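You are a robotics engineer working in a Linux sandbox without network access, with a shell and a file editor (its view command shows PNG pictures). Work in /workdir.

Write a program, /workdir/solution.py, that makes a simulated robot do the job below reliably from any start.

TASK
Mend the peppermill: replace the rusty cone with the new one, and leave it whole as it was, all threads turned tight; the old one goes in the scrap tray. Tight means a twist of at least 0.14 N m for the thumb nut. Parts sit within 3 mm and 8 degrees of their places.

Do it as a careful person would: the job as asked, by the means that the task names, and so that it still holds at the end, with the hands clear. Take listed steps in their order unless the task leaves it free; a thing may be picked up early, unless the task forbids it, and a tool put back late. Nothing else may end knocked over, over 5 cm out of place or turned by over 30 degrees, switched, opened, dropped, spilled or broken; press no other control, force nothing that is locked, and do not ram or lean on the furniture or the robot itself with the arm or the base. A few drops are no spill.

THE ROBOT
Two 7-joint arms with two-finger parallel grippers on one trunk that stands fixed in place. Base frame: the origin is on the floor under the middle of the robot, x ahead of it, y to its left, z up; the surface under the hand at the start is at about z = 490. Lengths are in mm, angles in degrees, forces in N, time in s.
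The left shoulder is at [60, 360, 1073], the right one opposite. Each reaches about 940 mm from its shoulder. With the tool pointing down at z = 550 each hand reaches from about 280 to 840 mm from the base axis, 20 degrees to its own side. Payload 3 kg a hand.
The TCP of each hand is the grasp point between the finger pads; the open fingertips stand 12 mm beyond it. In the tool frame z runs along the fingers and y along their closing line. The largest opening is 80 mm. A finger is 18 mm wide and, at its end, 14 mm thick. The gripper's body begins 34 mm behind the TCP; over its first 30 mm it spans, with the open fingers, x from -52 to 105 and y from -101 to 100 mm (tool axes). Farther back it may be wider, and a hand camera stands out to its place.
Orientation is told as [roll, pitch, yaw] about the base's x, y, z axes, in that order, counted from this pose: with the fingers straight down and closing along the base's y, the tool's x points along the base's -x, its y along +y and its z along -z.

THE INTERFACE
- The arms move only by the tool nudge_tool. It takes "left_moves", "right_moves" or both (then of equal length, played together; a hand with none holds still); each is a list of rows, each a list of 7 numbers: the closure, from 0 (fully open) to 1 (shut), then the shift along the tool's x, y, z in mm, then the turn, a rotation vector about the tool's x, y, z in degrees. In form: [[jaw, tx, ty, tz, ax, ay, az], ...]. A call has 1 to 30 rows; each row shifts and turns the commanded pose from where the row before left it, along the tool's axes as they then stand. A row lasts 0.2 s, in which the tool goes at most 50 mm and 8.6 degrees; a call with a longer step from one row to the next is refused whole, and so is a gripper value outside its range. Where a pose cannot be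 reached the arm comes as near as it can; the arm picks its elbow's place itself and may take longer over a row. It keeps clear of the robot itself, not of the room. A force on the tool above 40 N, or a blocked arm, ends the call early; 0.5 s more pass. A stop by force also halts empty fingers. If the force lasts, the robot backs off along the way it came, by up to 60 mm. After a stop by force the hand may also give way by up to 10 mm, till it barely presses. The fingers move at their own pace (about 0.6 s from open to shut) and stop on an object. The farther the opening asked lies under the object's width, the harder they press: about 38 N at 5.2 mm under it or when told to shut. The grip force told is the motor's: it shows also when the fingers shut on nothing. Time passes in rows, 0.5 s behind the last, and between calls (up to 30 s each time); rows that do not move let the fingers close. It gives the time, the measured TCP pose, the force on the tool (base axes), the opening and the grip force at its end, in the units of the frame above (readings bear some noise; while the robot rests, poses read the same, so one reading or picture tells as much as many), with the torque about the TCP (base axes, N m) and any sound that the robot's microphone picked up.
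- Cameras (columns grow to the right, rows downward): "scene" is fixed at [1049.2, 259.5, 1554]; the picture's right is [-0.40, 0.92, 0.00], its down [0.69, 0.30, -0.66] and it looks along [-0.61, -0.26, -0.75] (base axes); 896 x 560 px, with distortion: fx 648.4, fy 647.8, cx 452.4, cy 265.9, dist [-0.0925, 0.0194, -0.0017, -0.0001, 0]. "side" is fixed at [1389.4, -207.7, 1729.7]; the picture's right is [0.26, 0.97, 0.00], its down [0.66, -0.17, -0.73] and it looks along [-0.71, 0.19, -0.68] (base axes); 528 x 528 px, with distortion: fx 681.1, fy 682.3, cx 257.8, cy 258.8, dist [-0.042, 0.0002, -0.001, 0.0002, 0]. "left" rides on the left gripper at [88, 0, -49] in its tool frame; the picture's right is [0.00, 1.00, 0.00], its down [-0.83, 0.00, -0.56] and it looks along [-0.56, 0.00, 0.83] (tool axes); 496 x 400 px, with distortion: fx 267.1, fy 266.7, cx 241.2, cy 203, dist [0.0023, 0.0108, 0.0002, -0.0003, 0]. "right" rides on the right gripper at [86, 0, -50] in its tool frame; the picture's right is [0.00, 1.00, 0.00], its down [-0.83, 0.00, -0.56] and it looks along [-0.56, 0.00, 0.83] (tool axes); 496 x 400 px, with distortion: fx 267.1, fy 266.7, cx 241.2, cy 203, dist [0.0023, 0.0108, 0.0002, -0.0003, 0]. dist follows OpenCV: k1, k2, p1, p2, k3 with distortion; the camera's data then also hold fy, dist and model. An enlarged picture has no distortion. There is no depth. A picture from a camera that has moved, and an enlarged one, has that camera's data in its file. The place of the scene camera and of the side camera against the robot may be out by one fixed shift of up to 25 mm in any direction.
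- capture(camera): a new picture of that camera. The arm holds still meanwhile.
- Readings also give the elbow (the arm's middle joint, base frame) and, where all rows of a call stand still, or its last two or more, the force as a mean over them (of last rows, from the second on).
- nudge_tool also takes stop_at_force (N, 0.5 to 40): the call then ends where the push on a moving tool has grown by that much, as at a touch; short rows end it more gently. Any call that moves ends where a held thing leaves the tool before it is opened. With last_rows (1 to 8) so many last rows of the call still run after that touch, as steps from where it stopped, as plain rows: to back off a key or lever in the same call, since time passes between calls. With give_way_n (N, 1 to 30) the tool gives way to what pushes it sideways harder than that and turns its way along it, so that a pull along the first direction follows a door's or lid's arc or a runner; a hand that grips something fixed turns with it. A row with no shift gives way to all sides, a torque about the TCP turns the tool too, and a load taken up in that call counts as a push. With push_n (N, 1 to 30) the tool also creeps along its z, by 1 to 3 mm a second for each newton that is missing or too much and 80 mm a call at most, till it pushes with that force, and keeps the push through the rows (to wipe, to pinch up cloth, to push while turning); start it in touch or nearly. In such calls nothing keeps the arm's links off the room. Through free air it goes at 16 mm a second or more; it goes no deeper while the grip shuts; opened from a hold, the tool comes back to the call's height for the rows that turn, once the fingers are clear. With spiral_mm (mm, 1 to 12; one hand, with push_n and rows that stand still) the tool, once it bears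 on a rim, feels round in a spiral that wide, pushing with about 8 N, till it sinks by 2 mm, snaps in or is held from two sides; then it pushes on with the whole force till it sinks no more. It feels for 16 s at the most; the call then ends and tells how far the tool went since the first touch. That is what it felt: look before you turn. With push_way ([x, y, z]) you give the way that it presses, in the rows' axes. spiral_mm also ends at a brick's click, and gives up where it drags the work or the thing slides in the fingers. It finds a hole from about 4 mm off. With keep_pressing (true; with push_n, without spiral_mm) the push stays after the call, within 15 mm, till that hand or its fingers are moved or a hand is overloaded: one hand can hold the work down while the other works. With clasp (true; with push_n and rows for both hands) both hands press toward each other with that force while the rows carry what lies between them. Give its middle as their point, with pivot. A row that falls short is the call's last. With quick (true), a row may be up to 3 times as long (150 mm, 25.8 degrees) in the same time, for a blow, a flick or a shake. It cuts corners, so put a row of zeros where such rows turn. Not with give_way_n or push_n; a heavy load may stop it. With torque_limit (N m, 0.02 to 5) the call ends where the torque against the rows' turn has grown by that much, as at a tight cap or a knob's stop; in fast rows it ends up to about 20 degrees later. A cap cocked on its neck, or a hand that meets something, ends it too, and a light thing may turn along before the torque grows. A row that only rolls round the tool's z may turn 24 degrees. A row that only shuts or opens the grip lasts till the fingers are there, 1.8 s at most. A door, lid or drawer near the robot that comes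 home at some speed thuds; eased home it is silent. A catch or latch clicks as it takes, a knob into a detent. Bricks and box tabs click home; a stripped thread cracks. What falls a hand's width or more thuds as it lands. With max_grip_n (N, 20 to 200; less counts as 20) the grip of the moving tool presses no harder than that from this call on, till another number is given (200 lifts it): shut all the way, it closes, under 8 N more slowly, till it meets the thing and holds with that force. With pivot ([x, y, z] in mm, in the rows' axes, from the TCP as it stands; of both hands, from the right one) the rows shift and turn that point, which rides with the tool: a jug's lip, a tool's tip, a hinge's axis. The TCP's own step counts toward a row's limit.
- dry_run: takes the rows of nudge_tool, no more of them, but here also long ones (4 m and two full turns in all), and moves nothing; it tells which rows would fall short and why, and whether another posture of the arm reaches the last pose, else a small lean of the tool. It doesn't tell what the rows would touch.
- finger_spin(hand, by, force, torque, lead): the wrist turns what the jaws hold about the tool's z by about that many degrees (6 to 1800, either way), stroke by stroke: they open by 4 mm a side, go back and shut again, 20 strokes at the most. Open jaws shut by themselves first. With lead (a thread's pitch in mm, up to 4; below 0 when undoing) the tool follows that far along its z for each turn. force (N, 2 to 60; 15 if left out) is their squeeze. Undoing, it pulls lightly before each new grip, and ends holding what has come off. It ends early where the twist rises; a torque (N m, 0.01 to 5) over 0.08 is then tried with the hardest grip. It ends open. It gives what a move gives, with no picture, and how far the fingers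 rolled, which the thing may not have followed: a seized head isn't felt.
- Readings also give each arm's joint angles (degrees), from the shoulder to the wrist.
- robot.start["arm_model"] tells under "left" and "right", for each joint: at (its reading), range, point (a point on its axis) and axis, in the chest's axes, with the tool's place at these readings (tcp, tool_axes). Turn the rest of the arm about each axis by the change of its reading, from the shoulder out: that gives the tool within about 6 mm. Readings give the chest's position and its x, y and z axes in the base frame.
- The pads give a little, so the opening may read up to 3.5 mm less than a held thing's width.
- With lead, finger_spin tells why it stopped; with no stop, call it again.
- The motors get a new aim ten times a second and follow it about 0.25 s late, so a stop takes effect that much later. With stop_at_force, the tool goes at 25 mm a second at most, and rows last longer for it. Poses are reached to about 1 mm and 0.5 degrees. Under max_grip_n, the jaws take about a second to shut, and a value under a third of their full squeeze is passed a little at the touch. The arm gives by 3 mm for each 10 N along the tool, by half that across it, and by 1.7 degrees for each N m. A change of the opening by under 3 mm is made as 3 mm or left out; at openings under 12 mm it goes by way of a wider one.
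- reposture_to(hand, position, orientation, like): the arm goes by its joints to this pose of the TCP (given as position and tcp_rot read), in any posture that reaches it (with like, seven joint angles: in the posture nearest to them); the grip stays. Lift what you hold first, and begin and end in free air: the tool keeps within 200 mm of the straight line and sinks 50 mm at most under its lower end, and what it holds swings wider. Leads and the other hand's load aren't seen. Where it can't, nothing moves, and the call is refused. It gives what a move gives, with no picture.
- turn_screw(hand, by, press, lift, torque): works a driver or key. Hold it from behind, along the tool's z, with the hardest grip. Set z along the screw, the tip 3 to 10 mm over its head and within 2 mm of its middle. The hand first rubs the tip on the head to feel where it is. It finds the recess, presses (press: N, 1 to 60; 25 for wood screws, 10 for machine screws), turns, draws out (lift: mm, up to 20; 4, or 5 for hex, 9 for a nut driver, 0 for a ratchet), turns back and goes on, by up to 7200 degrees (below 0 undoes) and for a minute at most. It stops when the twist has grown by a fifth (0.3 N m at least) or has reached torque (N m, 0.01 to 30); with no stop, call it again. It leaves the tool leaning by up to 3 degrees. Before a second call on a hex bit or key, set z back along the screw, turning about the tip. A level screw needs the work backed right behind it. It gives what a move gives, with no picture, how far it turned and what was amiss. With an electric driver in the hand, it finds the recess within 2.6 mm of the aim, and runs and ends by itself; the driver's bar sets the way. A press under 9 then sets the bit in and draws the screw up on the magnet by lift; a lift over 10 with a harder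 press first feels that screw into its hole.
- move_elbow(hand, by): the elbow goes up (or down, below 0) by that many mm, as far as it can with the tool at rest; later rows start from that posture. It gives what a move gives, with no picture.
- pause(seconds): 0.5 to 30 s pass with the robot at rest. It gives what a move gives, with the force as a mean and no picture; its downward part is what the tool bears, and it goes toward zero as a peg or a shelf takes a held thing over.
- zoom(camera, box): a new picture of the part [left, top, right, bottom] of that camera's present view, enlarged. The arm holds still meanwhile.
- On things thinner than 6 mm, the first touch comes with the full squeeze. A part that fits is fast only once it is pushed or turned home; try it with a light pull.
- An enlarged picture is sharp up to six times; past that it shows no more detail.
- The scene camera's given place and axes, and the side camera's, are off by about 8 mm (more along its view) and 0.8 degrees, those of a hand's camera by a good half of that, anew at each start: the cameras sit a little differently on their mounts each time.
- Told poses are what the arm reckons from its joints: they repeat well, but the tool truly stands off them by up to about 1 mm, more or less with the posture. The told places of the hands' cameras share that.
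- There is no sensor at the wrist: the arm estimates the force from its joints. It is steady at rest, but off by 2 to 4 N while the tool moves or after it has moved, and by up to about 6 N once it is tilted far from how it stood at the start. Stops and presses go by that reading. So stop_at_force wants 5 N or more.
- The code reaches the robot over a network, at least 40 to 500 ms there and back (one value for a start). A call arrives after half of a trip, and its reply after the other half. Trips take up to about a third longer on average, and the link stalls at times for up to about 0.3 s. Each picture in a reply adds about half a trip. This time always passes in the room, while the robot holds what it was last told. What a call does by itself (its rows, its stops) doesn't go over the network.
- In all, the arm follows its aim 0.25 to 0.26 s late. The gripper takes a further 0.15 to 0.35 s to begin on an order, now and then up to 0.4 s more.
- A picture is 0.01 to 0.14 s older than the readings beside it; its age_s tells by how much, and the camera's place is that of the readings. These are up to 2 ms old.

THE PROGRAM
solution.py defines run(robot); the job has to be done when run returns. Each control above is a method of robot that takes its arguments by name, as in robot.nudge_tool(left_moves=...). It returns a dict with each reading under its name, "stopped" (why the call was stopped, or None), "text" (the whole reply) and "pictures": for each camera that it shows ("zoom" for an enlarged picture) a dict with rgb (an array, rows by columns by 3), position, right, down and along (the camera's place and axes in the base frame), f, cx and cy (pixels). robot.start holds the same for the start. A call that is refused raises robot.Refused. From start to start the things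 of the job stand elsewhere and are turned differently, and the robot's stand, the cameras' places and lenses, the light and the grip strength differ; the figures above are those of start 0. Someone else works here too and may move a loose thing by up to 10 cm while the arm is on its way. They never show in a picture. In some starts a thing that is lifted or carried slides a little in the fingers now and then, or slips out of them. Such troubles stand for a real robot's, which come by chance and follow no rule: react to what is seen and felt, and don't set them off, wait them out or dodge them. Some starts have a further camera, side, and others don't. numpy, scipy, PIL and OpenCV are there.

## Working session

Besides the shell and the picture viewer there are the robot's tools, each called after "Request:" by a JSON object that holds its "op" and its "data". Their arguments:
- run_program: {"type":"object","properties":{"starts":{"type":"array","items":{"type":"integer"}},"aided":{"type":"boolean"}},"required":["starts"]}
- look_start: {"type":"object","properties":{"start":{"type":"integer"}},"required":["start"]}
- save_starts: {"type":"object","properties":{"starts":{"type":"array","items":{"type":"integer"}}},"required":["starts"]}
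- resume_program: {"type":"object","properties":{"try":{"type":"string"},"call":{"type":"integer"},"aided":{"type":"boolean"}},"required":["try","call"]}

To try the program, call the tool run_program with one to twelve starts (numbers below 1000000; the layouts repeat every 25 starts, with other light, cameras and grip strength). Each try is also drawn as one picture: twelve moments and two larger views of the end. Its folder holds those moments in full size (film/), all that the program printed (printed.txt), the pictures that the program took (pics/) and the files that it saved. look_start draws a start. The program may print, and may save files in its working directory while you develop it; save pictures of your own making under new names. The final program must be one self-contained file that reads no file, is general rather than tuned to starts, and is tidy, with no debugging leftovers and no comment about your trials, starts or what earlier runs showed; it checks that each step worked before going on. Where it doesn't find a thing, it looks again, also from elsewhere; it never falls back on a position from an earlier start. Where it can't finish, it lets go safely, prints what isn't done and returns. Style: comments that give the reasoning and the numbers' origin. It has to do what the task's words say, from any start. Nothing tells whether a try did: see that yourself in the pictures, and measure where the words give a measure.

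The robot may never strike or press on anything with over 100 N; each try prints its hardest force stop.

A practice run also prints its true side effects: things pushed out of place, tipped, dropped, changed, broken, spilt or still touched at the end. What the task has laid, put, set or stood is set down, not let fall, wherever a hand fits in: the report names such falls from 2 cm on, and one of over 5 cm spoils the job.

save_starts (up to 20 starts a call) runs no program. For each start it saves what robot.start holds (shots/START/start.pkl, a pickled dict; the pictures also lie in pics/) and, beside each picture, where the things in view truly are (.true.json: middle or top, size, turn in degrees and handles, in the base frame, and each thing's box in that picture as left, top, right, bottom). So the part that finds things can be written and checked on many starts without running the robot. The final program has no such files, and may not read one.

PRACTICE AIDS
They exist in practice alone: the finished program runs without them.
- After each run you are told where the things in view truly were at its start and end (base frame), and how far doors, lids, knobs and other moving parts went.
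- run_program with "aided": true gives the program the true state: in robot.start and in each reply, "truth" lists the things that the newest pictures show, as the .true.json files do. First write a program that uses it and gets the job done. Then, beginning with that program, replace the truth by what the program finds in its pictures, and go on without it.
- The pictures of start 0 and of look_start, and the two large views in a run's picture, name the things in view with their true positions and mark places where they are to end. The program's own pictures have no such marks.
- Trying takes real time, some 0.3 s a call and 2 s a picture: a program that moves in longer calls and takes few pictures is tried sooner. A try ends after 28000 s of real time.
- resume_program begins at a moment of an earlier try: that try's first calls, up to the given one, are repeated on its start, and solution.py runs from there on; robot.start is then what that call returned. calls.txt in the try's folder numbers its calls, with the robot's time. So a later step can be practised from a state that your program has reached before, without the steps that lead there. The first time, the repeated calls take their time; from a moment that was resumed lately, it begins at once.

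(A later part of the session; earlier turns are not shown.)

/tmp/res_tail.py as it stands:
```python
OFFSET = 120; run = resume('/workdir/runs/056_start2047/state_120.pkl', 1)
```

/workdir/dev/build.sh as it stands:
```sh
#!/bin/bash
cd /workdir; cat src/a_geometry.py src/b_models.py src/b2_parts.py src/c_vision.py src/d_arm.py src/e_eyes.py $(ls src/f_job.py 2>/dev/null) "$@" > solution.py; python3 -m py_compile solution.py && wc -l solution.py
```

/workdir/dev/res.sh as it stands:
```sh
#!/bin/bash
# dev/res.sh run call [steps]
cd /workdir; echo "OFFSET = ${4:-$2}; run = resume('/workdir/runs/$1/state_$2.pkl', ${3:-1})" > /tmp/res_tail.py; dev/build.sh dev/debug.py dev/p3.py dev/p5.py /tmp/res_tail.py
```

View /workdir/runs/058_start2047/film.png

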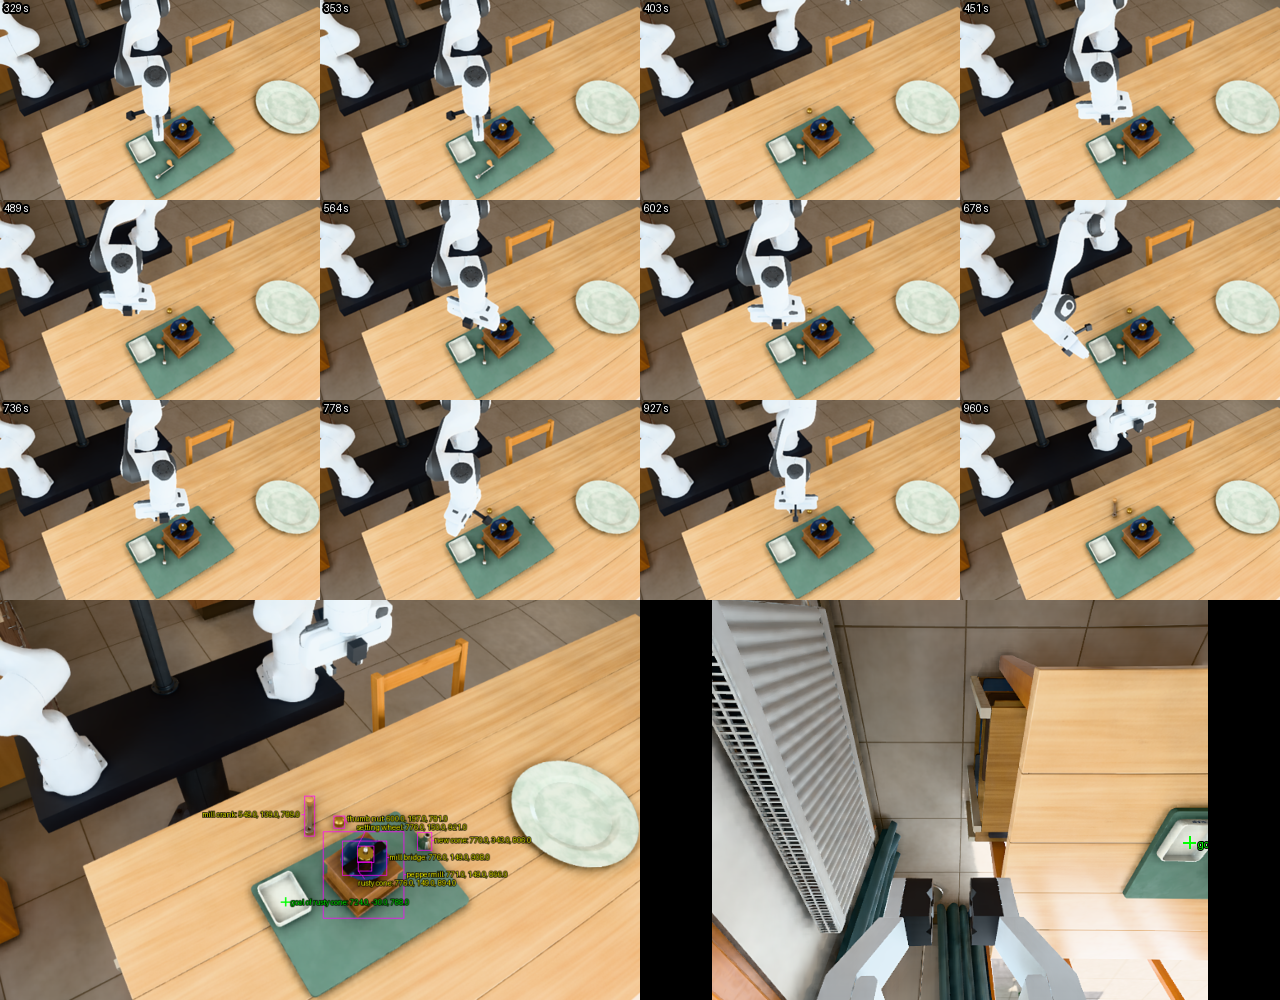

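```bash
cd /workdir; sed -n 455,810p src/f_job.py
```

```text
TIGHT = 0.14   # N m


class Mender(Handler):
    """The steps of the job."""

    def __init__(self, robot):
        super().__init__(robot)
        self.first_place = None   # the mill's pose before it was touched
        self.misses = 0   # how often in a row a part did not go onto the spindle
        self.idle_torques = []   # what the arm reads about the spindle with nothing in its fingers

    def take_stock(self):
        """Note how bridge and crank stand, and find the board, the tray and the new cone."""
        self.stack = {part: shift(z=part.seat) for part in (old_cone, wheel, nut)}
        _, pose = self.see_on_spindle(self.see_mill(), bridge, (0, 90), [0])
        self.mill = self.mill @ turn(z=90 * round(bearing(pose[:3, 0]) / 90))
        self.stack[bridge] = shift(z=bridge.seat)
        self.first_place = self.mill
        self.see_crank()
        self.yaws = {part: bearing(pose[:3, 0]) for part, pose in self.stack.items()}
        self.survey()
        self.search(tray, shift(y=-150) @ self.mill, fallen=False)
        self.search(new_cone, shift(y=150) @ self.mill, fallen=False)

    def take(self, part):
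        """Get a part into the fingers, upright, from wherever it is."""
        for _ in range(6):
            if part in self.lost or part in self.loose:
                self.pick_up(part)
            if part is nut and part in self.stack:
                self.unscrew()
            elif part in self.stack:
                self.take_off(part)
            self.makeshift |= tilt(self.hold @ DOWN) > 25
            if not self.makeshift:
                return
            self.renew_hold()
            self.set_on_table(part)
        raise Failure(f'the {part.name} cannot be set upright')

    def park(self, part):
        """Take a part off the mill and stand it on the table."""
        self.take(part)
        self.renew_hold()
        self.set_on_table(part)

    def scrap(self):
        """Stand the rusty cone in the tray."""
        try:
            self.take(old_cone)
        except Failure:
            if self.in_tray(old_cone):
                return   # it has slipped into the tray, to where the hand does not fit in
            raise
        if tray in self.loose:
            self.travel(self.arm.within_reach(shift(z=90) @ self.tray_goal(), 0))
            seen = self.see_close(tray, self.loose[tray], 15)
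            if seen is None:
                self.lost[tray] = self.loose[tray]
            else:
                self.loose[tray] = seen
        if tray in self.lost:
            self.search(tray, self.lost[tray], fallen=False)
        self.see_hold()
        self.set_in_tray()

    def set_in_tray(self):
        """Lower the held cone till it meets the tray's floor, let go, and see that it is there."""
        goal = self.tray_goal()
        self.travel(shift(z=30) @ goal)
        stopped = self.arm.feel(shift(z=10) @ goal, 6.0)
        self.check_fingers()
        if stopped or abs(self.lower(goal)) > 5.9:
            self.move(shift(z=40) @ self.arm.aim)
            raise Setback('the rusty cone did not meet the floor of the tray')
        pose = shift(*(self.arm.pose @ self.hold)[:2, 3], self.loose[tray][2, 3] + TRAY_FLOOR)
        self.let_go()
        seen = self.see_close(old_cone, pose, 12)
        if seen is None:
            self.lost[old_cone] = pose
            raise Setback('the rusty cone was not seen in the tray')
        self.loose[old_cone] = seen

    def tray_goal(self):
        """The tool pose that stands the held cone in the tray, as near its middle as can be."""
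        middle = self.loose[tray] @ shift(z=TRAY_FLOOR)
        outward = bearing(middle[:3, 3] - self.arm.shoulder)
        now = bearing((self.arm.aim @ self.hold)[:3, 0])
        # The floor of 83 x 103 mm leaves the skirt 25 and 35 mm to each side.
        places = list(itertools.product((0, 15, -15), (0, 25, -25)))
        for lean, place in itertools.product((0, 8, 16), places):
            foot = apply(middle, [*place, 16.7 * math.sin(math.radians(lean))])
            for way, swing in itertools.product((0, 40, -40) if lean else (0,),
                                                sorted(range(-180, 180, 20), key=abs)):
                goal = (shift(*foot) @ turn(z=outward + way) @ turn(y=-lean)
                        @ turn(z=now + swing - outward - way) @ inv(self.hold))
                if self.arm.slack(goal) > 8 and self.fits(goal, self.grip_width + ROOM):
                    return goal
        raise Failure('the hand cannot get at the tray')

    def put_on(self, part):
        """Thread a part onto the spindle and lower it to its seat."""
        self.take(part)
        if part is new_cone:   # it is round, so it goes in turned as it is
            self.yaws[part] = bearing((inv(self.mill) @ self.arm.aim @ self.hold)[:3, 0])
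        over = self.over_spindle(part, self.aim_at_seat(part))
        self.travel(self.arm.within_reach(shift(z=8) @ over, 0))
        self.see_mill()
        self.see_hold()
        goal = self.feeler() @ self.aim_at_seat(part)
        over = self.over_spindle(part, goal)
        self.move(over)
        self.arm.play([self.arm.aim] * 3)
        # The arm is good to a millimetre and a bore has 0.3 mm of play. The chamfers make up the
        # rest: the arm gives 1 mm sideways to 7 N, which takes about twice that push on them. That
        # holds for the tip, and again 12 mm lower, where the spindle thickens under its thread.
        stopped = self.arm.feel(shift(z=-20) @ over, 14.0, 10.0)
        stopped = stopped or self.arm.feel(shift(z=5) @ goal, 9.0)
        self.check_fingers()
        rise = self.arm.pose[2, 3] - goal[2, 3] if stopped else self.lower(goal)
        if rise > 2.5 or rise < -6:
            self.heed(self.arm.feel(over, 10.0))
            self.miss(f'the {part.name} did not go down to its seat')
        yaw = bearing((inv(self.mill) @ goal @ self.hold)[:3, 0])
        self.stack[part], self.misses = shift(z=part.seat) @ turn(z=yaw), 0
        self.let_go()

    def miss(self, reason):
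        """After every second miss the part is taken anew: it may not be held as it seems."""
        self.misses += 1
        self.makeshift = self.misses % 2 == 0
        raise Setback(reason)

    def feeler(self):
        """After two misses the arm may stand off its told pose, so the aim circles by 1 mm."""
        return shift(*turn(z=100 * self.misses)[:3, 0]) if self.misses > 1 else shift()

    def aim_at_seat(self, part):
        goal = self.seating(part, self.hold)
        if goal is None:
            raise Failure(f'the {part.name} cannot be brought to its seat')
        return goal

    # ----- the nut

    def around_nut(self, rise, swing):
        """The tool on the spindle's axis, swung from the middle of the last joint's range.

        With each stroke the mill creeps by as much as the hand is off its axis. So the hand leans
        up to a millimetre toward where the mill first stood, which keeps it there.
        """
        back = np.clip((self.first_place - self.mill)[:2, 3] / 2, -0.8, 0.8)
        point = self.mill[:3, 3] + [*back, nut.seat + nut.grip + rise]
        return tool(point, self.arm.middle_yaw(point) + swing)

    def roll(self, angle, rise=0.0, **options):
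        """Turn the hand about its own axis, rising evenly; above zero undoes the nut."""
        count = max(math.ceil(abs(angle) / 23), 1)
        return self.arm.play([shift(z=rise * share) @ self.arm.aim @ turn(z=-angle * share)
                              for share in np.arange(1, count + 1) / count], **options)

    def twist(self, angle, extra=0.0):
        """Turn the nut, following its thread. A jam ends the turn before it can drag the mill."""
        lead = angle / 360 * PITCH
        self.stack[nut] = shift(z=lead) @ self.stack[nut]
        return self.roll(angle, lead + extra, torque_limit=0.45 if angle > 0 else 0.3)

    def grip_nut(self, swing):
        """Wind the open hand to swing, renew the nut's rise, and shut the fingers on it."""
        self.arm.grip(NUT_WIDTH + ROOM)
        if apart(self.arm.aim, self.mill) > 3 or self.arm.aim[2, 3] > self.place(nut)[2, 3] + 30:
            self.travel(self.arm.within_reach(self.around_nut(70, swing)))
            self.see_mill()
            self.move(self.around_nut(30, swing))
            self.heed(self.arm.feel(self.around_nut(self.rise(), swing), 7.0))
        else:
            self.heed(self.roll(self.arm.coordinates(self.around_nut(0, swing))[3]
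                                - self.arm.coordinates(self.arm.aim)[3]))
        self.move(self.around_nut(self.rise(), swing))
        self.idle_torques.append(self.arm.torque[2])
        self.move(self.around_nut(self.see_nut(), swing))
        self.idle_torques.append(self.arm.torque[2])
        self.arm.grip(0.0)
        if abs(self.arm.opening - NUT_WIDTH) > 2.5:
            self.arm.grip(NUT_WIDTH + ROOM)
            raise Setback('the fingers did not close on the thumb nut')

    def unscrew(self):
        """Undo the nut stroke by stroke, and lift it off as soon as a light pull finds it free."""
        for _ in range(16):
            self.grip_nut(-STROKE / 2)
            hold = inv(self.arm.pose) @ self.place(nut)
            # Near the thread's end the hand runs ahead of it, to keep the free nut off the tip.
            ahead = 0.8 if self.rise() > THREAD - 2.5 else 0.0
            self.twist(STROKE, ahead)
            low = self.arm.aim
            if ahead and not self.arm.feel(shift(z=8) @ low, 6.0, 10.0):
                self.note_hold(nut, self.arm.pose @ hold)
                self.grip_width = NUT_WIDTH
                self.check_fingers()
                self.move(self.arm.within_reach(shift(z=5) @ self.arm.aim, 0))
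                return
            if ahead:
                self.move(shift(z=-ahead) @ low)
        raise Failure('the thumb nut does not come off')

    def start_nut(self):
        """Set the nut on the spindle's tip and give it its first turn."""
        self.take(nut)
        self.travel(self.arm.within_reach(self.around_nut(25, STROKE / 2), 0))
        self.see_mill()
        self.see_hold()
        turned = self.around_nut(0, STROKE / 2) @ self.hold
        axis = shift(*self.mill[:3, 3]) @ shift(z=SPINDLE_TIP) @ turn(z=bearing(turned[:3, 0]))
        goal = axis @ inv(self.hold)
        self.move(shift(z=5) @ goal)
        self.arm.play([self.arm.aim] * 3)
        if abs(self.lower(goal)) > 4:
            self.move(shift(z=20) @ goal)
            self.miss('the thumb nut did not meet the spindle')
        # Another millimetre keeps it pressed on the tip with about 3 N.
        axis[2, 3] += self.arm.aim[2, 3] - goal[2, 3] - 1.0
        self.arm.play([axis @ shift(z=-angle / 360 * PITCH) @ turn(z=-angle) @ inv(self.hold)
                       for angle in np.linspace(0, STROKE, 39)[1:]], torque_limit=0.3)
        self.check_fingers()
        self.held, self.stack[nut] = None, shift(z=nut.seat + THREAD - 1)

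    def screw_down(self):
        """Run the nut down to a third of a turn short of its seat."""
        if nut in self.lost:
            self.find_lost(nut)
        if nut not in self.stack:
            self.start_nut()
        for _ in range(14):
            self.grip_nut(STROKE / 2)
            left = self.rise() / PITCH * 360
            if left < 170:
                break
            # As long as the thread may not have caught, the hand presses lightly.
            press = 1.0 if self.rise() > THREAD - 0.7 else 0.0
            if self.twist(-min(STROKE, left - 120), -press) and left < 360:
                break   # it has met its seat a little early
        else:
            raise Failure('the thumb nut does not run down its thread')
        self.arm.grip(NUT_WIDTH + ROOM)

    def tighten(self):
        """Turn the nut on in small steps till the pads slip on it.

        They do so at 0.2 to 0.35 N m, which is tight and overdoes nothing. One reading is good to
        0.08 N m, hence the mean of eight, taken against the readings with open fingers. Even that
        counts only once the hand has turned as far as the nut's rise in the picture calls for.
        """
        self.grip_nut(STROKE / 2)
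        needed = min(self.rise() / PITCH * 360, STROKE) - 20
        # Pressed down by 2 mm, about 7 N, the mill holds more twist before it turns along.
        self.move(shift(z=-2) @ self.arm.aim)
        torques, yaw = [0.0] * 7, bearing(self.mill[:3, 0])
        turned, tight = 0, False
        while turned < STROKE and not tight:
            step = 5 if torques[-1] > TIGHT / 2 else 10
            # The hand sinks faster than the thread, since slipping pads also slide down the nut.
            self.heed(self.roll(-step, -step / 100))
            turned += step
            torques.append(self.arm.torque[2] - np.mean(self.idle_torques))
            if torques[-1] > TIGHT / 2:
                self.see_mill()
            # The mill turns along only from 0.3 N m on, so that tells as much. Pictures give its
            # yaw to 2 degrees.
            dragged = wrap(yaw - bearing(self.mill[:3, 0])) > 4
            twist = np.mean(torques[-8:])
            tight = dragged or (turned >= needed and twist > 1.15 * TIGHT)
        self.arm.grip(NUT_WIDTH + ROOM)
        self.move(shift(z=40) @ self.arm.aim)
        if not tight:
            raise Setback('the thumb nut is not tight')
        print('The thumb nut is so tight that it turns the mill.' if dragged
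              else f'The thumb nut bears a twist of {twist:.2f} N m.')

    def crank_offset(self):
        """Look at the mill from above. Returns how far the crank is turned from how it was."""
        self.travel(self.vantage(self.mill[:3, 3], LOOK_HEIGHT + 15))
        self.see_mill()
        self.see_crank()
        return wrap(bearing(self.stack[crank][:3, 0]) - self.yaws[crank])

    def set_crank(self):
        """Nudge the crank back to how it was, with the fingers astride its arm."""
        for _ in range(3):
            offset = self.crank_offset()
            if abs(offset) < 2.5:
                return
            path = [self.mill @ turn(z=self.yaws[crank] + a) @ shift(35, 0, crank.seat + 14)
                    for a in np.linspace(offset, 0, 2 + int(abs(offset) / 4))]
            # Leaning the hand 6 degrees gains 20 mm of reach.
            choices = [[pose @ turn(x=lean) @ turn(z=swing) @ DOWN for pose in path]
                       for lean in (0, 6, -6) for swing in (0, 180)]
            poses = next((poses for poses in choices if all(map(self.arm.reaches, poses))), None)
            if poses is None:
                return
            self.arm.asked = 28.0
            self.move(self.arm.within_reach(shift(z=60) @ poses[0], 0), shift(z=20) @ poses[0])
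            self.heed(self.arm.feel(poses[0], 7.0))
            self.arm.grip(14.5)   # the arm is 12.7 mm wide
            self.heed(self.arm.play(poses + poses[-1:] * 2))
            self.arm.grip(28.0)
            self.move(self.arm.within_reach(shift(z=60) @ self.arm.aim, 0))

    def fasten(self):
        """Screw the nut on tight, with the crank where it was.

        The nut may take the crank along as it seats. The crank still turns under the tight nut,
        so it is then turned back, and the nut is tried once more.
        """
        self.insist(self.screw_down)
        for _ in range(3):
            self.insist(self.tighten)
            if abs(self.insist(self.crank_offset)) < 4:
                return
            self.insist(self.set_crank)
        raise Failure('the crank does not stay in its place')

    # ----- the whole

    def plan(self):
        """The steps in their order, each as its wording, its method and the method's arguments."""
        return [('find the mill', self.calibrate),
                ('find the tray and the new cone', self.take_stock),
                *((f'take off the {part.name}', self.park, part)
                  for part in (nut, crank, wheel, bridge)),
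                ('put the rusty cone in the tray', self.scrap),
                *((f'put on the {part.name}', self.put_on, part)
                  for part in (new_cone, bridge, wheel, crank)),
                ('screw the thumb nut on tight', self.fasten)]


def run(robot):
    mender = Mender(robot)
    steps = mender.plan()
    try:
        mender.other.move(mender.other.aside)
        while steps:
            mender.insist(*steps[0][1:])
            del steps[0]
        print('The mill is mended.')
    except (Failure, robot.Refused) as reason:
        print(f'Stopped: {reason}. Not done: {", ".join(step[0] for step in steps)}.')
    with contextlib.suppress(robot.Refused):
        mender.withdraw(mender.arm.home)
```

```bash
cd /workdir; cat src/c_vision.py; cat src/b2_parts.py
```

```text
# --------------------------------------------------------------------------------------- vision

class View:
    """A picture with its camera. error leads from the camera's told pose to its true one."""

    def __init__(self, picture, error=np.eye(4)):
        self.told = shift(*picture['position'])
        self.told[:3, :3] = np.array([picture[k] for k in ('right', 'down', 'along')]).T
        self.pose = self.told @ error
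        self.focal = np.array([picture['f'], picture.get('fy', picture['f'])])
        self.centre = np.array([picture['cx'], picture['cy']])
        self.rgb = np.ascontiguousarray(picture['rgb'])
        if picture.get('dist') is not None:
            matrix = np.vstack([np.c_[np.diag(self.focal), self.centre], [0, 0, 1]])
            self.rgb = cv2.undistort(self.rgb, matrix, np.array(picture['dist'], float))
        self.limit = np.array(self.rgb.shape[1::-1]) - 1
        smooth = cv2.GaussianBlur(self.rgb.astype(np.float32), (0, 0), 1.0)
        self.gy, self.gx = np.gradient(smooth, axis=(0, 1))
        # Most pixels show no edge, so the median slope is that of the grain.
        self.grain = max(1.5, 2.5 * float(np.median(np.sqrt((self.gx**2 + self.gy**2).sum(2)))))
        self.fields = {}
        self.screens = []   # (shape, pose) of known things that may hide others

    def pixels(self, local):
        """The pixels of points that are given in the camera's frame."""
        return self.centre + self.focal * local[..., :2] / np.maximum(local[..., 2:], 1.0)

    def at_height(self, pixels, height):
        rays = np.c_[(pixels - self.centre) / self.focal, np.ones(len(pixels))]
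        rays = rays @ self.pose[:3, :3].T
        return self.pose[:3, 3] + rays * (height - self.pose[2, 3]) / rays[:, 2:]

    def scale(self, point):
        """Pixels per mm at a point."""
        return self.focal[0] / max(apply(inv(self.pose), point)[2], 1.0)

    def shows(self, pixels):
        return ((pixels > 2) & (pixels < self.limit - 2)).all(axis=-1)

    def colours(self, points):
        u, v = np.moveaxis(self.pixels(apply(inv(self.pose), points)), -1, 0)
        return np.stack([map_coordinates(self.rgb[..., c].astype(np.float32), [v, u], order=1)
                         for c in range(3)], -1)

    def field(self, blur):
        """Edge directions as complex numbers of twice the angle, whatever the contrast."""
        if blur not in self.fields:
            xx, yy, xy = ((a * b).sum(2) for a, b in
                          ((self.gx, self.gx), (self.gy, self.gy), (self.gx, self.gy)))
            level = cv2.dilate(xx + yy, np.ones((5, 5))) + self.grain**2
            parts = [cv2.GaussianBlur(v / level, (0, 0), blur) for v in (xx - yy, 2 * xy)]
            self.fields[blur] = np.pad(parts[0] + 1j * parts[1], 1).astype(np.complex64)
        return self.fields[blur]

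    def field_at(self, blur, local):
        """The same at points in the camera's frame; it is zero outside the picture."""
        spots = np.clip(self.pixels(local.astype(np.float32)) + 1.5, 0, self.limit + 2).astype(int)
        return self.field(blur)[spots[..., 1], spots[..., 0]]

    def project(self, local, points, directions):
        """The pixels of a shape's edge points, and the edges' normals in the picture."""
        pixels = self.pixels(apply(local, points))
        along = self.pixels(apply(local, points + 1e-3 * directions)) - pixels
        along /= np.linalg.norm(along, axis=1, keepdims=True) + 1e-12
        return pixels, along[:, ::-1] * [1, -1]

    def outline(self, shape, local, coarse=1.0):
        """The edges of a shape posed in the camera's frame: points, pixels, pixel normals."""
        points, directions = shape.edges(inv(local)[:3, 3], coarse)
        for screen, pose in self.screens:
            camera = inv(pose) @ self.pose
            seen = ~screen.hides(apply(camera @ local, points), camera[:3, 3])
            points, directions = points[seen], directions[seen]
        return points, *self.project(local, points, directions)

    def in_sight(self, shape, pose):
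        """The share of a shape's edges that is in the picture and not behind other things."""
        local = inv(self.pose) @ pose
        return (self.shows(self.outline(shape, local)[1]).sum()
                / max(len(shape.edges(inv(local)[:3, 3])[0]), 1))

    def edges_near(self, pixels, normals, reach):
        """The offset of the likeliest edge along each normal, and its weight from 0 to 1."""
        t = np.arange(-math.ceil(reach) - 1.0, math.ceil(reach) + 1.5, 0.5)
        spots = (pixels[:, None] + t[:, None] * normals[:, None]).astype(np.float32)
        gx, gy = (cv2.remap(g, spots, None, cv2.INTER_LINEAR) for g in (self.gx, self.gy))
        across = ((gx * normals[:, :1, None] + gy * normals[:, 1:, None]) ** 2).sum(2)
        total = (gx**2 + gy**2).sum(2)
        before, here, after = across[:, :-2], across[:, 1:-1], across[:, 2:]
        # An edge counts if it runs within 25 degrees of the model's.
        peak = (here >= before) & (here > after) & (here > 0.82 * total[:, 1:-1])
        weight = peak * here / (here + self.grain**2)
        best = (np.arange(len(pixels)), (weight * np.exp(-(t[1:-1] / reach) ** 2)).argmax(1))
        a, b, c = before[best], here[best], after[best]
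        offset = t[1:-1][best[1]] + 0.25 * (a - c) / np.minimum(a - 2 * b + c, -1e-6)
        return np.clip(offset, t[0], t[-1]), weight[best] * self.shows(pixels)


COARSE, FINE = (3.0, 2.0), (1.5, 1.0, 0.6, 0.4)


def fit(sights, place, spread, reaches=FINE):
    """Find the parameters that lay the shapes' edges on those of the pictures.

    sights lists (view, shape); place(parameters) gives each shape's pose in its camera's frame;
    spread is how far each parameter is expected to lie from zero. Each round looks for edges
    within its reach, in mm. Returns the parameters and the share of the edges that was found.
    """
    spread = np.array(spread, float)
    x = np.zeros(len(spread))
    for reach in reaches:
        matches = []
        for (view, shape), local in zip(sights, place(x)):
            scale = view.focal[0] / max(apply(local, shape.middle)[2], 1.0)
            points, pixels, normals = view.outline(shape, local)
            if len(points) < 20:
                return x, 0.0
            offset, weight = view.edges_near(pixels, normals, max(reach * scale, 4 * reach))
            # The models are good to about 0.15 mm, the edges in a picture to half a pixel.
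            matches.append((view, points, pixels + offset[:, None] * normals, normals, weight,
                            max(0.15 * scale, 0.5)))

        def misfit(x):
            return np.concatenate([
                ((view.pixels(apply(local, points)) - target) * normals).sum(1) / noise
                for (view, points, target, normals, _, noise), local in zip(matches, place(x))])

        found = np.concatenate([m[4] for m in matches])
        # Neighbouring points share their errors: a picture counts as 25 independent ones.
        worth = np.concatenate([m[4] * 25 / len(m[4]) for m in matches])
        error = misfit(x)
        slopes = np.array([(misfit(x + d) - error) / 0.01 for d in 0.01 * np.eye(len(x))]).T
        step = np.zeros(len(x))
        for _ in range(6):
            weight = worth / (1 + ((error + slopes @ step) / (3 * reach)) ** 2)
            step = -np.linalg.solve(slopes.T @ (weight[:, None] * slopes) + np.diag(spread**-2),
                                    slopes.T @ (weight * error) + x * spread**-2)
        x = x + step
    return x, float(np.mean(found * (abs(misfit(x)) < 2)))


def refine(view, shape, pose, spread, axes=np.eye(3)):
    """Fit one pose. spread holds for shifts along and turns about the axes (base by default)."""
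    def moved(x):
        return (shift(*(pose[:3, 3] + axes @ x[:3])) @ turn(*(axes @ x[3:]))
                @ shift(*-pose[:3, 3]) @ pose)
    camera = inv(view.pose)
    x, share = fit([(view, shape)], lambda x: [camera @ moved(x)], spread)
    return share, moved(x)


def template(normals):
    """The factors that turn a field's values into 1 where its edges have these normals."""
    return ((normals[:, 0] - 1j * normals[:, 1]) ** 2).astype(np.complex64)


def scan(view, shape, poses, half, ways=np.eye(3)[:2]):
    """Slide the shape from each pose by up to half along two ways; the best places come first."""
    camera, hits = inv(view.pose), []
    for pose in poses:
        points, pixels, normals = view.outline(shape, camera @ pose, coarse=2.0)
        if view.shows(pixels).sum() < 10:
            continue
        # The wider the scan, the more the edges are blurred: some 50 x 50 slides always cover it.
        scale = view.scale(apply(pose, shape.middle))
        blur = max(1.0, round(max(0.6 * min(shape.step, 1.5), half / 30) * scale * 2) / 2)
        ticks = np.linspace(-half, half, 1 + 2 * math.ceil(half * scale / blur / 1.2))
        slides = np.stack(np.meshgrid(ticks, ticks), -1).reshape(-1, 2) @ ways
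        local = apply(camera @ pose, points) + (slides @ camera[:3, :3].T)[:, None]
        score = (view.field_at(blur, local) @ template(normals)).real / len(points)
        hits.append((float(score.max()) * math.sqrt(blur), shift(*slides[score.argmax()]) @ pose))
    return [pose for _, pose in sorted(hits, key=lambda hit: -hit[0])]


def best_of(hits):
    return max(hits, key=lambda hit: hit[0])


def locate(view, shape, poses, half, spread, axes=np.eye(3), tries=3):
    """The best fit (share of edges found, pose) near the poses, sliding in the axes' x-y plane."""
    hits = scan(view, shape, poses, half, axes.T[:2])[:tries]
    return best_of([(0.0, poses[0]), *(refine(view, shape, pose, spread, axes) for pose in hits)])


def sweep(view, thing, point, half):
    """The twelve likeliest poses of a thing that lies any way within half mm of a point.

    The picture's edges are sorted into twelve directions and mapped onto the level plane through
    the point. There a slide of the thing is a plain shift, so all slides are scored at once.
    """
    shape, camera = thing.shape, inv(view.pose)
    cell = shape.size / 24
    slides, width = math.ceil(half / cell), cell * view.scale(point)
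    ticks = np.arange(-slides - 48, slides + 49) * cell
    plane = point + np.stack(np.meshgrid(ticks, ticks, [0], indexing='ij'), -1)[:, :, 0]
    spots = view.pixels(apply(camera, plane)).astype(np.float32) + 1
    # Each edge is widened by about a cell, since the attitudes are only samples.
    disc = cv2.getStructuringElement(cv2.MORPH_ELLIPSE, (1 + 2 * round(0.7 * width),) * 2)
    layers = []
    for way in np.exp(-2j * np.pi * np.arange(12) / 12).astype(np.complex64):
        layer = cv2.dilate(np.maximum((view.field(1.0) * way).real, 0) ** 2, disc)
        layer = cv2.GaussianBlur(layer, (0, 0), width / 2)
        layers.append(cv2.remap(layer, spots, None, cv2.INTER_LINEAR))
    windows = sliding_window_view(np.array(layers), (1 + 2 * slides,) * 2, axis=(1, 2))

    hits = []
    for attitude in thing.attitudes:
        pose = shift(*point) @ attitude @ shift(*-shape.middle)
        edges = shape.edges(apply(inv(pose), view.pose[:3, 3]), 1.5 * cell / shape.step)
        pixels, normals = view.project(camera @ pose, *edges)
        cells = np.clip((view.at_height(pixels, point[2]) - point)[:, :2] / cell + 48.5, 0, 96)
        ways = np.round(np.arctan2(normals[:, 1], normals[:, 0]) * 12 / np.pi) % 12
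        keys = np.c_[ways, cells].astype(int)
        # Edges that fall together count once. Chance alone gives about 0.1 for each.
        keys = keys[np.unique(keys // 2, axis=0, return_index=True)[1]]
        score = (windows[tuple(keys.T)].mean(axis=0) - 0.1) * math.sqrt(len(keys))
        best = np.array(np.unravel_index(score.argmax(), score.shape))
        hits.append((score.max(), shift(*(best - slides) * cell) @ pose))

    marks = shape.middle + shape.size * np.array([[0, 0, 0], [0, 0, 1], [not shape.round, 0, 0]])
    found = []
    for _, pose in sorted(hits, key=lambda hit: -hit[0]):
        if len(found) < 12 and all(np.linalg.norm(apply(pose - other, marks), axis=1).max()
                                   > 0.4 * shape.size for other in found):
            found.append(pose)
    return found


def triangulate(first, second, thing, pose):
    """Fit a pose that the first view suggests to both. Returns the share found and the pose."""
    shape, camera, other = thing.shape, inv(first.pose), inv(second.pose)
    turns = [0.2, 0.2, 10] if thing is tray else [10, 10, 10]   # the tray always stands level
    # The sweep is good to two of its cells.
    swung = [pose @ turn(z=swing) for swing in ([0] if shape.round else [0, -2, 2])]
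    pose = next(iter(scan(first, shape, swung, shape.size / 12)), pose)
    x, _ = fit([(first, shape)], lambda x: [camera @ varied(pose, x)], [8, 8, 8, *turns],
               COARSE + FINE[:-1])
    pose = varied(pose, x)
    # One view leaves the distance open.
    ray = apply(pose, shape.middle) - first.pose[:3, 3]
    ways = np.outer([1, 0], ray / np.linalg.norm(ray))
    pose = next(iter(scan(second, shape, [pose], 25, ways)), pose)
    # The last three parameters allow for the arm's own error between the two views.
    x, share = fit([(first, shape), (second, shape)],
                   lambda x: [camera @ shift(*x[6:]) @ varied(pose, x),
                              other @ shift(*-x[6:]) @ varied(pose, x)],
                   [4, 4, 4, *turns, 0.3, 0.3, 0.3], COARSE + FINE)
    return share, varied(pose, x)


def has_colour(thing, view, pose):
    """Whether the colour at a pose may be the thing's, for those whose outline can mislead."""
    colour = np.median(view.colours(apply(pose, thing.shape.points * [0.85, 0.85, 1])), axis=0)
    if thing is bridge:
        # Any straight edge is like it, but it is under 0.3 times as bright as the ground.
        return colour.max() < 0.45 * np.median(view.rgb.max(axis=2))
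    # Rust shows 1.6 times as much red as green or more, steel 1.3 times where it mirrors wood.
    return thing.shape is not CONE or (colour[0] > 1.45 * colour[1]) == (thing is old_cone)


def blue_bowls(view):
    """Where the mill's blue hopper may be, as rough middles of its rim; the largest comes first."""
    red, green, blue = np.moveaxis(cv2.blur(view.rgb, (3, 3)) + 6.0, -1, 0)
    mask = ((blue > 1.3 * green) & (blue > 1.6 * red)).astype(np.uint8)
    mask = cv2.morphologyEx(mask, cv2.MORPH_OPEN, np.ones((3, 3)))
    count, labels, stats, middles = cv2.connectedComponentsWithStats(mask)
    found, used = [], np.zeros(count, bool)
    for label in sorted(range(1, count), key=lambda k: -stats[k, cv2.CC_STAT_AREA])[:5]:
        if used[label] or stats[label, cv2.CC_STAT_AREA] < 60:
            continue
        # Bridge and crank cut the bowl into several patches.
        near = np.linalg.norm(middles - middles[label], axis=1) < stats[label, 2:4].max()
        used |= near
        rows, columns = np.nonzero(near[labels] & (labels > 0))
        rays = np.c_[(np.c_[columns, rows] - view.centre) / view.focal, np.ones(len(rows))]
        rays /= np.linalg.norm(rays, axis=1, keepdims=True)
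        # Seen head-on from any side, the bowl is as wide as its rim, which gives its distance.
        facing = Rotation.align_vectors([[0, 0, 1]], [rays.mean(axis=0)])[0]
        rays = facing.apply(rays)
        middle, radius = cv2.minEnclosingCircle((rays[:, :2] / rays[:, 2:]).astype(np.float32))
        local = facing.inv().apply([*middle, 1.0]) * HOPPER_RADIUS / radius
        found.append(apply(view.pose, local))
    # The job is set out on a table in front of the robot.
    return [rim for rim in found if 250 < rim[0] < 1150 and abs(rim[1]) < 750 and rim[2] > 450]


def oddities(view, size, height):
    """Where unknown things stand out from the ground, as points at a height, and how much."""
    scale = view.focal[0] / (view.pose[2, 3] - height)
    ground = cv2.medianBlur(view.rgb, min(2 * int(1.75 * size * scale) + 1, 255))
    odd = np.abs(np.log((view.rgb + 12.0) / (ground + 12.0))).max(axis=2).astype(np.float32)
    known = np.zeros(odd.shape, np.uint8)
    for shape, pose in view.screens:
        for piece in shape.pieces:
            pixels = view.pixels(apply(inv(view.pose) @ pose, piece.surface(8.0)))
            cv2.fillConvexPoly(known, cv2.convexHull(pixels.clip(-9999, 9999).astype(np.int32)), 1)
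    odd[cv2.dilate(known, np.ones((7, 7))) > 0] = 0
    # The opening takes out what is as thin as a groove in the table.
    odd = cv2.morphologyEx(odd, cv2.MORPH_OPEN, np.ones((3, 3)))
    odd = cv2.GaussianBlur(odd, (0, 0), 5 * scale)
    window = np.ones((1 + 2 * int(min(size, 30) * scale),) * 2)
    # The grain of the wood differs from its surroundings by up to a fifth.
    rows, columns = np.nonzero((odd == cv2.dilate(odd, window)) & (odd > 0.22))
    return view.at_height(np.c_[columns, rows], height), odd[rows, columns]


def finger_blocks(opening):
    """The whole fingers in the tool frame; they thicken outward toward the palm."""
    return [Block((-half, side * opening / 2, z0), (half, side * (opening / 2 + thick), z1))
            for side in (-1, 1) for half, thick, z0, z1 in ((9, 15, -6, 12), (11, 27, -34, -6))]


# The rest of the hand as the fixed cameras show it, each part grown by 4 mm: the palm in two
# steps, a block on its back, the camera in two steps, and the wrist.
PALM = Shape(2.0, Block((-23, -104, -66), (23, 104, -31)), Block((-34, -104, -127), (34, 104, -63)),
             Block((-56, -20, -86), (0, 20, -42)), Block((0, -21, -102), (111, 21, -58)),
             Block((68, -21, -58), (101, 21, -46)), Block((-48, -48, -180), (48, 92, -106)))
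BOARD = Shape(10.0, Block((-215, -150, 0), (215, 150, BOARD_THICKNESS),
                          frame(215, 150, BOARD_THICKNESS, 20) + frame(215, 150, 1, 20)))


def hand_points(opening):
    return np.vstack([PALM.points] + [block.surface(6.0) for block in finger_blocks(opening)])


def attitudes(yaws, pitches, rolls):
    return [turn(z=yaw) @ turn(y=pitch) @ turn(x=roll)
            for yaw, pitch, roll in itertools.product(yaws, pitches, rolls)]


ALL_ROUND, ACROSS = tuple(range(0, 360, 15)), (0, 180)


@dataclass(eq=False)
class Thing:
    """A loose thing of the job, with what it takes to find and to hold it."""

    name: str
    shape: Shape
    attitudes: list       # samples of the ways in which it may come to lie
    seat: float = 0.0     # the height of its foot in the mill
    period: int = 360     # the turn after which it looks the same on the spindle
    grip: float = 0.0     # the TCP's height over its foot
    skews: tuple = ALL_ROUND   # yaws of the tool against it at which the fingers fit
    handles: tuple = ()   # (point, skews) of each shank or bar by which it can be carried
    rest: np.ndarray = field(default_factory=shift)   # how it stands on a level top
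    waists: tuple = ()    # heights about which it can be flipped and look much the same

    def span(self, hold):
        """Middle and width of what is between the pads; they give by 0.8 mm in all."""
        x, y, z = apply(hold, self.shape.points).T
        y = y[(abs(x) < 9) & (abs(y) < 30) & (abs(z - 3) < 9)]
        return ((y.max() + y.min()) / 2, y.max() - y.min() - 0.8) if len(y) else (0.0, 0.0)

    def clears(self, hold):
        """Whether nothing but the pads touches it when it is held like this."""
        points, width = apply(hold, self.shape.points), self.span(hold)[1]
        return width > 10 and all(block.gap(points).min() > 0
                                  for block in [*finger_blocks(width + 3), *PALM.pieces])


# The fingertips stand 12 mm beyond the TCP and are kept 1.5 mm or more over the part's foot.
# Bridge and cones are held higher, so that the palm stays over the spindle's tip.
nut = Thing('thumb nut', NUT, attitudes(range(0, 360, 20), [0], range(5, 180, 15)),
            156.0, 15, 14.5, handles=[((0, 0, 8), ALL_ROUND)], waists=(8.3,))
crank = Thing('crank', CRANK, attitudes(range(0, 360, 6), (-12, 0, 12), range(-80, 280, 20)),
              142.0, 360, 14.5, (0, -20, 20),
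              [((KNOB, 0, 31), ALL_ROUND), ((0, 0, 8), ALL_ROUND), ((35, 0, 6), ACROSS)],
              shift(z=0.8) @ turn(y=2.5), waists=(7.0,))
# The wheel is the same on both faces.
wheel = Thing('setting wheel', WHEEL, attitudes(ALL_ROUND, [0], range(0, 91, 15)),
              132.0, 45, 13.5, handles=[((0, 0, 5), ALL_ROUND)])
bridge = Thing('bridge', BRIDGE, attitudes(range(0, 180, 6), range(-24, 25, 12), range(0, 360, 30)),
               RIM, 180, 14.5, ACROSS, [((x, 0, 6), ACROSS) for x in (0, 27, -27, 44, -44)],
               waists=(3.0, 6.5))
old_cone, new_cone = (Thing(name, CONE, attitudes(range(0, 360, 12), [0], range(0, 136, 15)),
                            88.0, 15, 45.0, handles=[((0, 0, 39), ALL_ROUND)])
                      for name in ('rusty cone', 'new cone'))
tray = Thing('scrap tray', TRAY, attitudes(range(0, 180, 4), [0], [0]))
NUT_WIDTH = 26.2   # the opening that is read when the pads hold the nut
PITCH = 1.25       # of the spindle's M8 thread
THREAD = 7.5       # how far the nut rises from its seat till it is free
```

```bash
cd /workdir; grep -l "DO turn_over" runs/0[345]*/log.txt | while read f; do d=$(dirname $f); echo $d $(grep "DO turn_over" $f | cut -d' ' -f1,4- | tr '\n' ';') states: $(ls $d | grep state_ | sed 's/state_//;s/.pkl//' | sort -n | tr '\n' ' '); done; nproc
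```

```text
runs/032_start10 109|218 thumb nut;117|244 thumb nut;125|265 thumb nut;133|286 thumb nut;141|307 thumb nut;148|328 thumb nut;155|350 thumb nut;162|371 thumb nut;169|392 thumb nut;176|413 thumb nut;183|433 thumb nut; states: 91 101
runs/032_start11 211|522 bridge;363|969 new cone;371|988 new cone;379|1005 new cone;387|1023 new cone;395|1040 new cone;402|1058 new cone;409|1075 new cone;416|1093 new cone;423|1111 new cone;430|1130 new cone;437|1148 new cone; states: 106 113 126 149 156 179 190 196 203 226 239 241 270 279 355
runs/032_start6 109|246 thumb nut; states: 91 101 124 126 195 212 221 228 237 244 252 259 273 291 308 325 327
runs/034_start10 133|269 thumb nut; states: 101 115 122 125 148 155
runs/037_start102 146|355 bridge; states: 131 138 163 170 199 216 233 250 267
runs/038_start122 145|303 bridge; states: 130 137 161 168 197 214 231 239 246 263 280
runs/038_start123 242|564 thumb nut; states: 150 167 184 201 218 227 234 257 264
runs/039_start138 120|282 crank; states: 105 112 131 138 151 158 182 192 205 213 236 275 279 318 322 360 365 407 412 438 442 449 453 464 468 483 487 518 522 561 565
runs/039_start145 177|457 crank; states: 93 100 110 117 142 156 161 168 193 200 246 266 283 292 302 315 322 339 348 358 371 378 395 412 414
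runs/045_start194 277|718 bridge; states: 150 159 166 168 175 184 194 203 213 230 239 269 278 285 292 299 312 320 337 354 371
runs/056_start2048 128|287 thumb nut; states: 90 97 99 112 119 143 150 186 232 249 279 286 303 320 337
2
```

```bash
cd /workdir; dev/res.sh 056_start2048 119 1; grep -v "RESID\|SWIVEL" runs/056_start2048/log.txt | sed -n '/^119|/,/^143|/p' | cut -c1-150 | head -50
```

```text
2273 solution.py
119|262 LYING thumb nut at [605. 105. 792.] score 0.73 [604.09 105.65 792.25 y180.0 t179.7] gap 0.0 truth [604.0, 106.0, 781.0] tilt 180 off [ 0.1 -0.
119|262 PLAN proper_grasp none 0.0
120|277  N30  [603.5, 106.4, 1037.0] [0.0, 0.5, 75.0] F [1.0, 0.2, -0.5] Tz 0.07 o 39.8 0.0 J [56, 12, -33, 110, 8, 60, 94] 
121|279  N8  [604.1, 106.6, 839.0] [0.0, 0.5, 74.9] F [0.2, -0.4, 0.5] Tz 0.19 o 39.8 0.1 J [51, 32, -26, 116, 23, 38, 85] 
122|279 SEE see_close NUT 0.91 [603.96 106.21 792.31 y-60.0 t179.9] 0.3s
122|279 GRASP thumb nut [603.96 106.21 792.31 y-60.0 t179.9] tool [603.97 106.21 784.31  74.98  -0.07  -0.09] askew 180 truth [604.0, 106.0, 781.0] ti
123|281  N4  [603.7, 106.0, 812.5] [-0.2, 0.1, 74.9] F [1.2, -1.8, -0.1] Tz 0.18 o 39.8 0.0 J [50, 35, -24, 115, 24, 35, 84] 
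124|283  N7 {'stop_at_force': 7.0} [604.2, 106.3, 784.4] [-0.2, 0.1, 74.9] F [0.5, -0.6, 3.1] Tz 0.13 o 39.8 0.1 J [48, 38, -22, 114, 26, 32, 83] 
125|284  N2  [604.0, 106.2, 784.5] [-0.2, 0.1, 74.9] F [0.5, -0.7, 3.0] Tz 0.12 o 39.8 0.1 J [48, 38, -22, 114, 26, 32, 83] 
126|285  N1  [604.0, 106.2, 784.4] [-0.2, 0.1, 74.9] F [0.4, -0.3, 3.1] Tz 0.11 o 26.2 44.0 J [48, 38, -22, 114, 26, 32, 83] 
127|287  N7 {'stop_at_force': 10.0} [603.4, 106.1, 812.1] [-0.2, 0.1, 74.9] F [0.9, 0.0, 0.8] Tz 0.12 o 26.2 43.9 J [50, 35, -24, 115, 24, 35, 84] 
128|287 SEE tight NUT 0.85 [603.01 106.52 819.44 y-60.0 t179.4]
128|287 SEE see_hold NUT 0.89 [603.14 106.92 819.10 y-60.0 t179.2] 0.3s
128|287 HOLD thumb nut [  -0.      0.01    6.59 -134.92    0.06  179.91] -> [  -0.2     0.59    7.16 -134.93   -0.36  179.49]
128|287 DO set_on_table thumb nut
128|287 DO turn_over thumb nut
129|291  N13  [595.2, -0.3, 1000.0] [-0.2, 0.0, 90.0] F [1.2, -1.6, -0.8] Tz 0.09 o 26.2 44.5 J [62, 24, -32, 101, 14, 59, 115] 
130|294  N15  [595.1, -0.0, 999.8] [-180.0, 89.8, -89.8] F [-2.0, 1.4, -3.7] Tz 0.06 o 26.2 43.8 J [30, 25, -14, 118, 108, 84, 37] 
131|294 SEE tight NUT 0.92 [594.48 7.48 999.13 y0.4 t89.2]
131|294 SEE see_hold NUT 0.92 [594.48 7.42 999.04 y0.4 t89.2] 0.4s
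131|294 HOLD thumb nut [  -0.2     0.59    7.16 -134.93   -0.36  179.49] -> [  -0.5     0.74    7.01 -134.93   -0.55  179.43]
132|299  R19  [594.3, -38.3, 1000.0] [89.1, 0.2, -0.4] F [2.1, -1.9, -2.0] Tz 0.16 o 40.0 0.0 J [21, 23, -8, 120, 102, 83, -53] 
133|302  R8 {'stop_at_force': 7.0} [594.7, -3.8, 1000.1] [89.1, 0.2, -0.4] F [3.5, -1.6, -0.2] Tz 0.31 o 40.0 0.1 J [22, 24, -6, 118, 105, 80, -53] 
134|303  R1  [594.7, -3.8, 1000.1] [89.5, -0.1, -0.4] F [2.3, -1.8, -0.9] Tz 0.16 o 26.4 43.4 J [22, 24, -6, 118, 105, 81, -54] 
135|304  N1  [595.0, -0.1, 1000.0] [-179.7, 89.9, -89.6] F [-1.8, 0.5, -3.7] Tz 0.0 o 40.0 0.1 J [30, 25, -13, 118, 108, 84, 37] 
136|310  N30  [595.3, 430.4, 1100.5] [0.1, 0.2, 0.2] F [-0.4, -0.6, 1.5] Tz 0.03 o 40.0 0.0 J [20, -3, -27, 117, -2, 66, -6] 
137|314  R15  [594.5, 0.2, 1000.0] [-0.1, 0.1, -0.7] F [0.1, -1.9, -0.9] Tz 0.04 o 26.4 44.1 J [54, 22, -23, 101, 10, 59, 28] 
137|314 STEP unload
137|314 DO set_on_table thumb nut
137|314 FOOTING 0
138|317  R12  [603.9, 105.8, 834.1] [0.3, 0.0, -0.2] F [-0.6, -0.4, -1.0] Tz 0.04 o 26.4 44.0 J [54, 48, -16, 85, 16, 50, 32] 
139|320  R9 {'stop_at_force': 6.0} [604.1, 106.0, 794.1] [0.3, 0.0, -0.2] F [1.1, -2.0, -0.7] Tz 0.13 o 26.4 44.0 J [53, 52, -15, 84, 17, 46, 32] 
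140|322  R7 {'stop_at_force': 6.0} [603.7, 106.3, 784.3] [0.3, 0.0, -0.2] F [-0.2, -0.7, -1.1] Tz 0.08 o 26.4 43.9 J [52, 53, -15, 83, 17, 46, 32] 
140|322 CONTACT -inf
141|323  R1  [603.7, 106.3, 784.3] [0.3, 0.0, -0.7] F [0.8, -1.6, -0.6] Tz 0.01 o 40.5 0.2 J [52, 53, -15, 83, 17, 46, 32] 
142|324  R5  [604.4, 106.2, 839.4] [0.3, 0.0, -0.7] F [0.4, -1.2, -0.4] Tz -0.1 o 40.5 0.0 J [53, 47, -16, 85, 15, 50, 33] 
143|330  R26  [399.2, -560.0, 1204.1] [0.0, 0.1, -0.2] F [0.2, -2.4, -1.5] Tz 0.09 o 40.5 0.1 J [30, -46, -42, 127, -29, 90, -2] 
```

Request:
{"op": "resume_program", "data": {"try": "056_start2048", "call": 119, "aided": true}}

```text
start 2048: the program ran to its end; ended at 396 s after 57 calls; force stops 0; side effects: none; picture: runs/059_start2048/film.png
truly, at the start (base frame, mm): peppermill middle [792.0, 77.0, 866.0], turned -132.0 degrees; new cone middle [771.0, 257.0, 806.0], turned 117.0 degrees; mill bridge middle [796.0, 74.0, 908.0], turned -132.0 degrees; setting wheel middle [796.0, 74.0, 921.0], turned -132.0 degrees; mill crank middle [769.0, 44.0, 946.0], turned -132.0 degrees; thumb nut middle [796.0, 74.0, 951.0], turned -132.0 degrees; rusty cone middle [796.0, 74.0, 894.0], turned -132.0 degrees; scrap tray top [728.0, -101.0, 788.0], turned -92.0 degrees; scrap tray middle [728.0, -101.0, 795.0], turned -92.0 degrees
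truly, at the end (base frame, mm): peppermill middle [792.0, 77.0, 866.0], turned -132.0 degrees; new cone middle [771.0, 257.0, 806.0], turned 117.0 degrees; mill bridge middle [795.0, 74.0, 908.0], turned -132.0 degrees; setting wheel middle [796.0, 74.0, 921.0], turned -132.0 degrees; mill crank middle [769.0, 43.0, 944.0], turned -131.0 degrees; thumb nut middle [604.0, 106.0, 781.0], turned -27.0 degrees; rusty cone middle [795.0, 74.0, 894.0], turned -132.0 degrees; scrap tray top [728.0, -101.0, 788.0], turned -92.0 degrees
truly, parts that move: white mailer front wall turns from 90 (shut) to 0 (open) degrees: 0 at the start, 0 to 0 on the way, 0 at the end
resumed steps done
```

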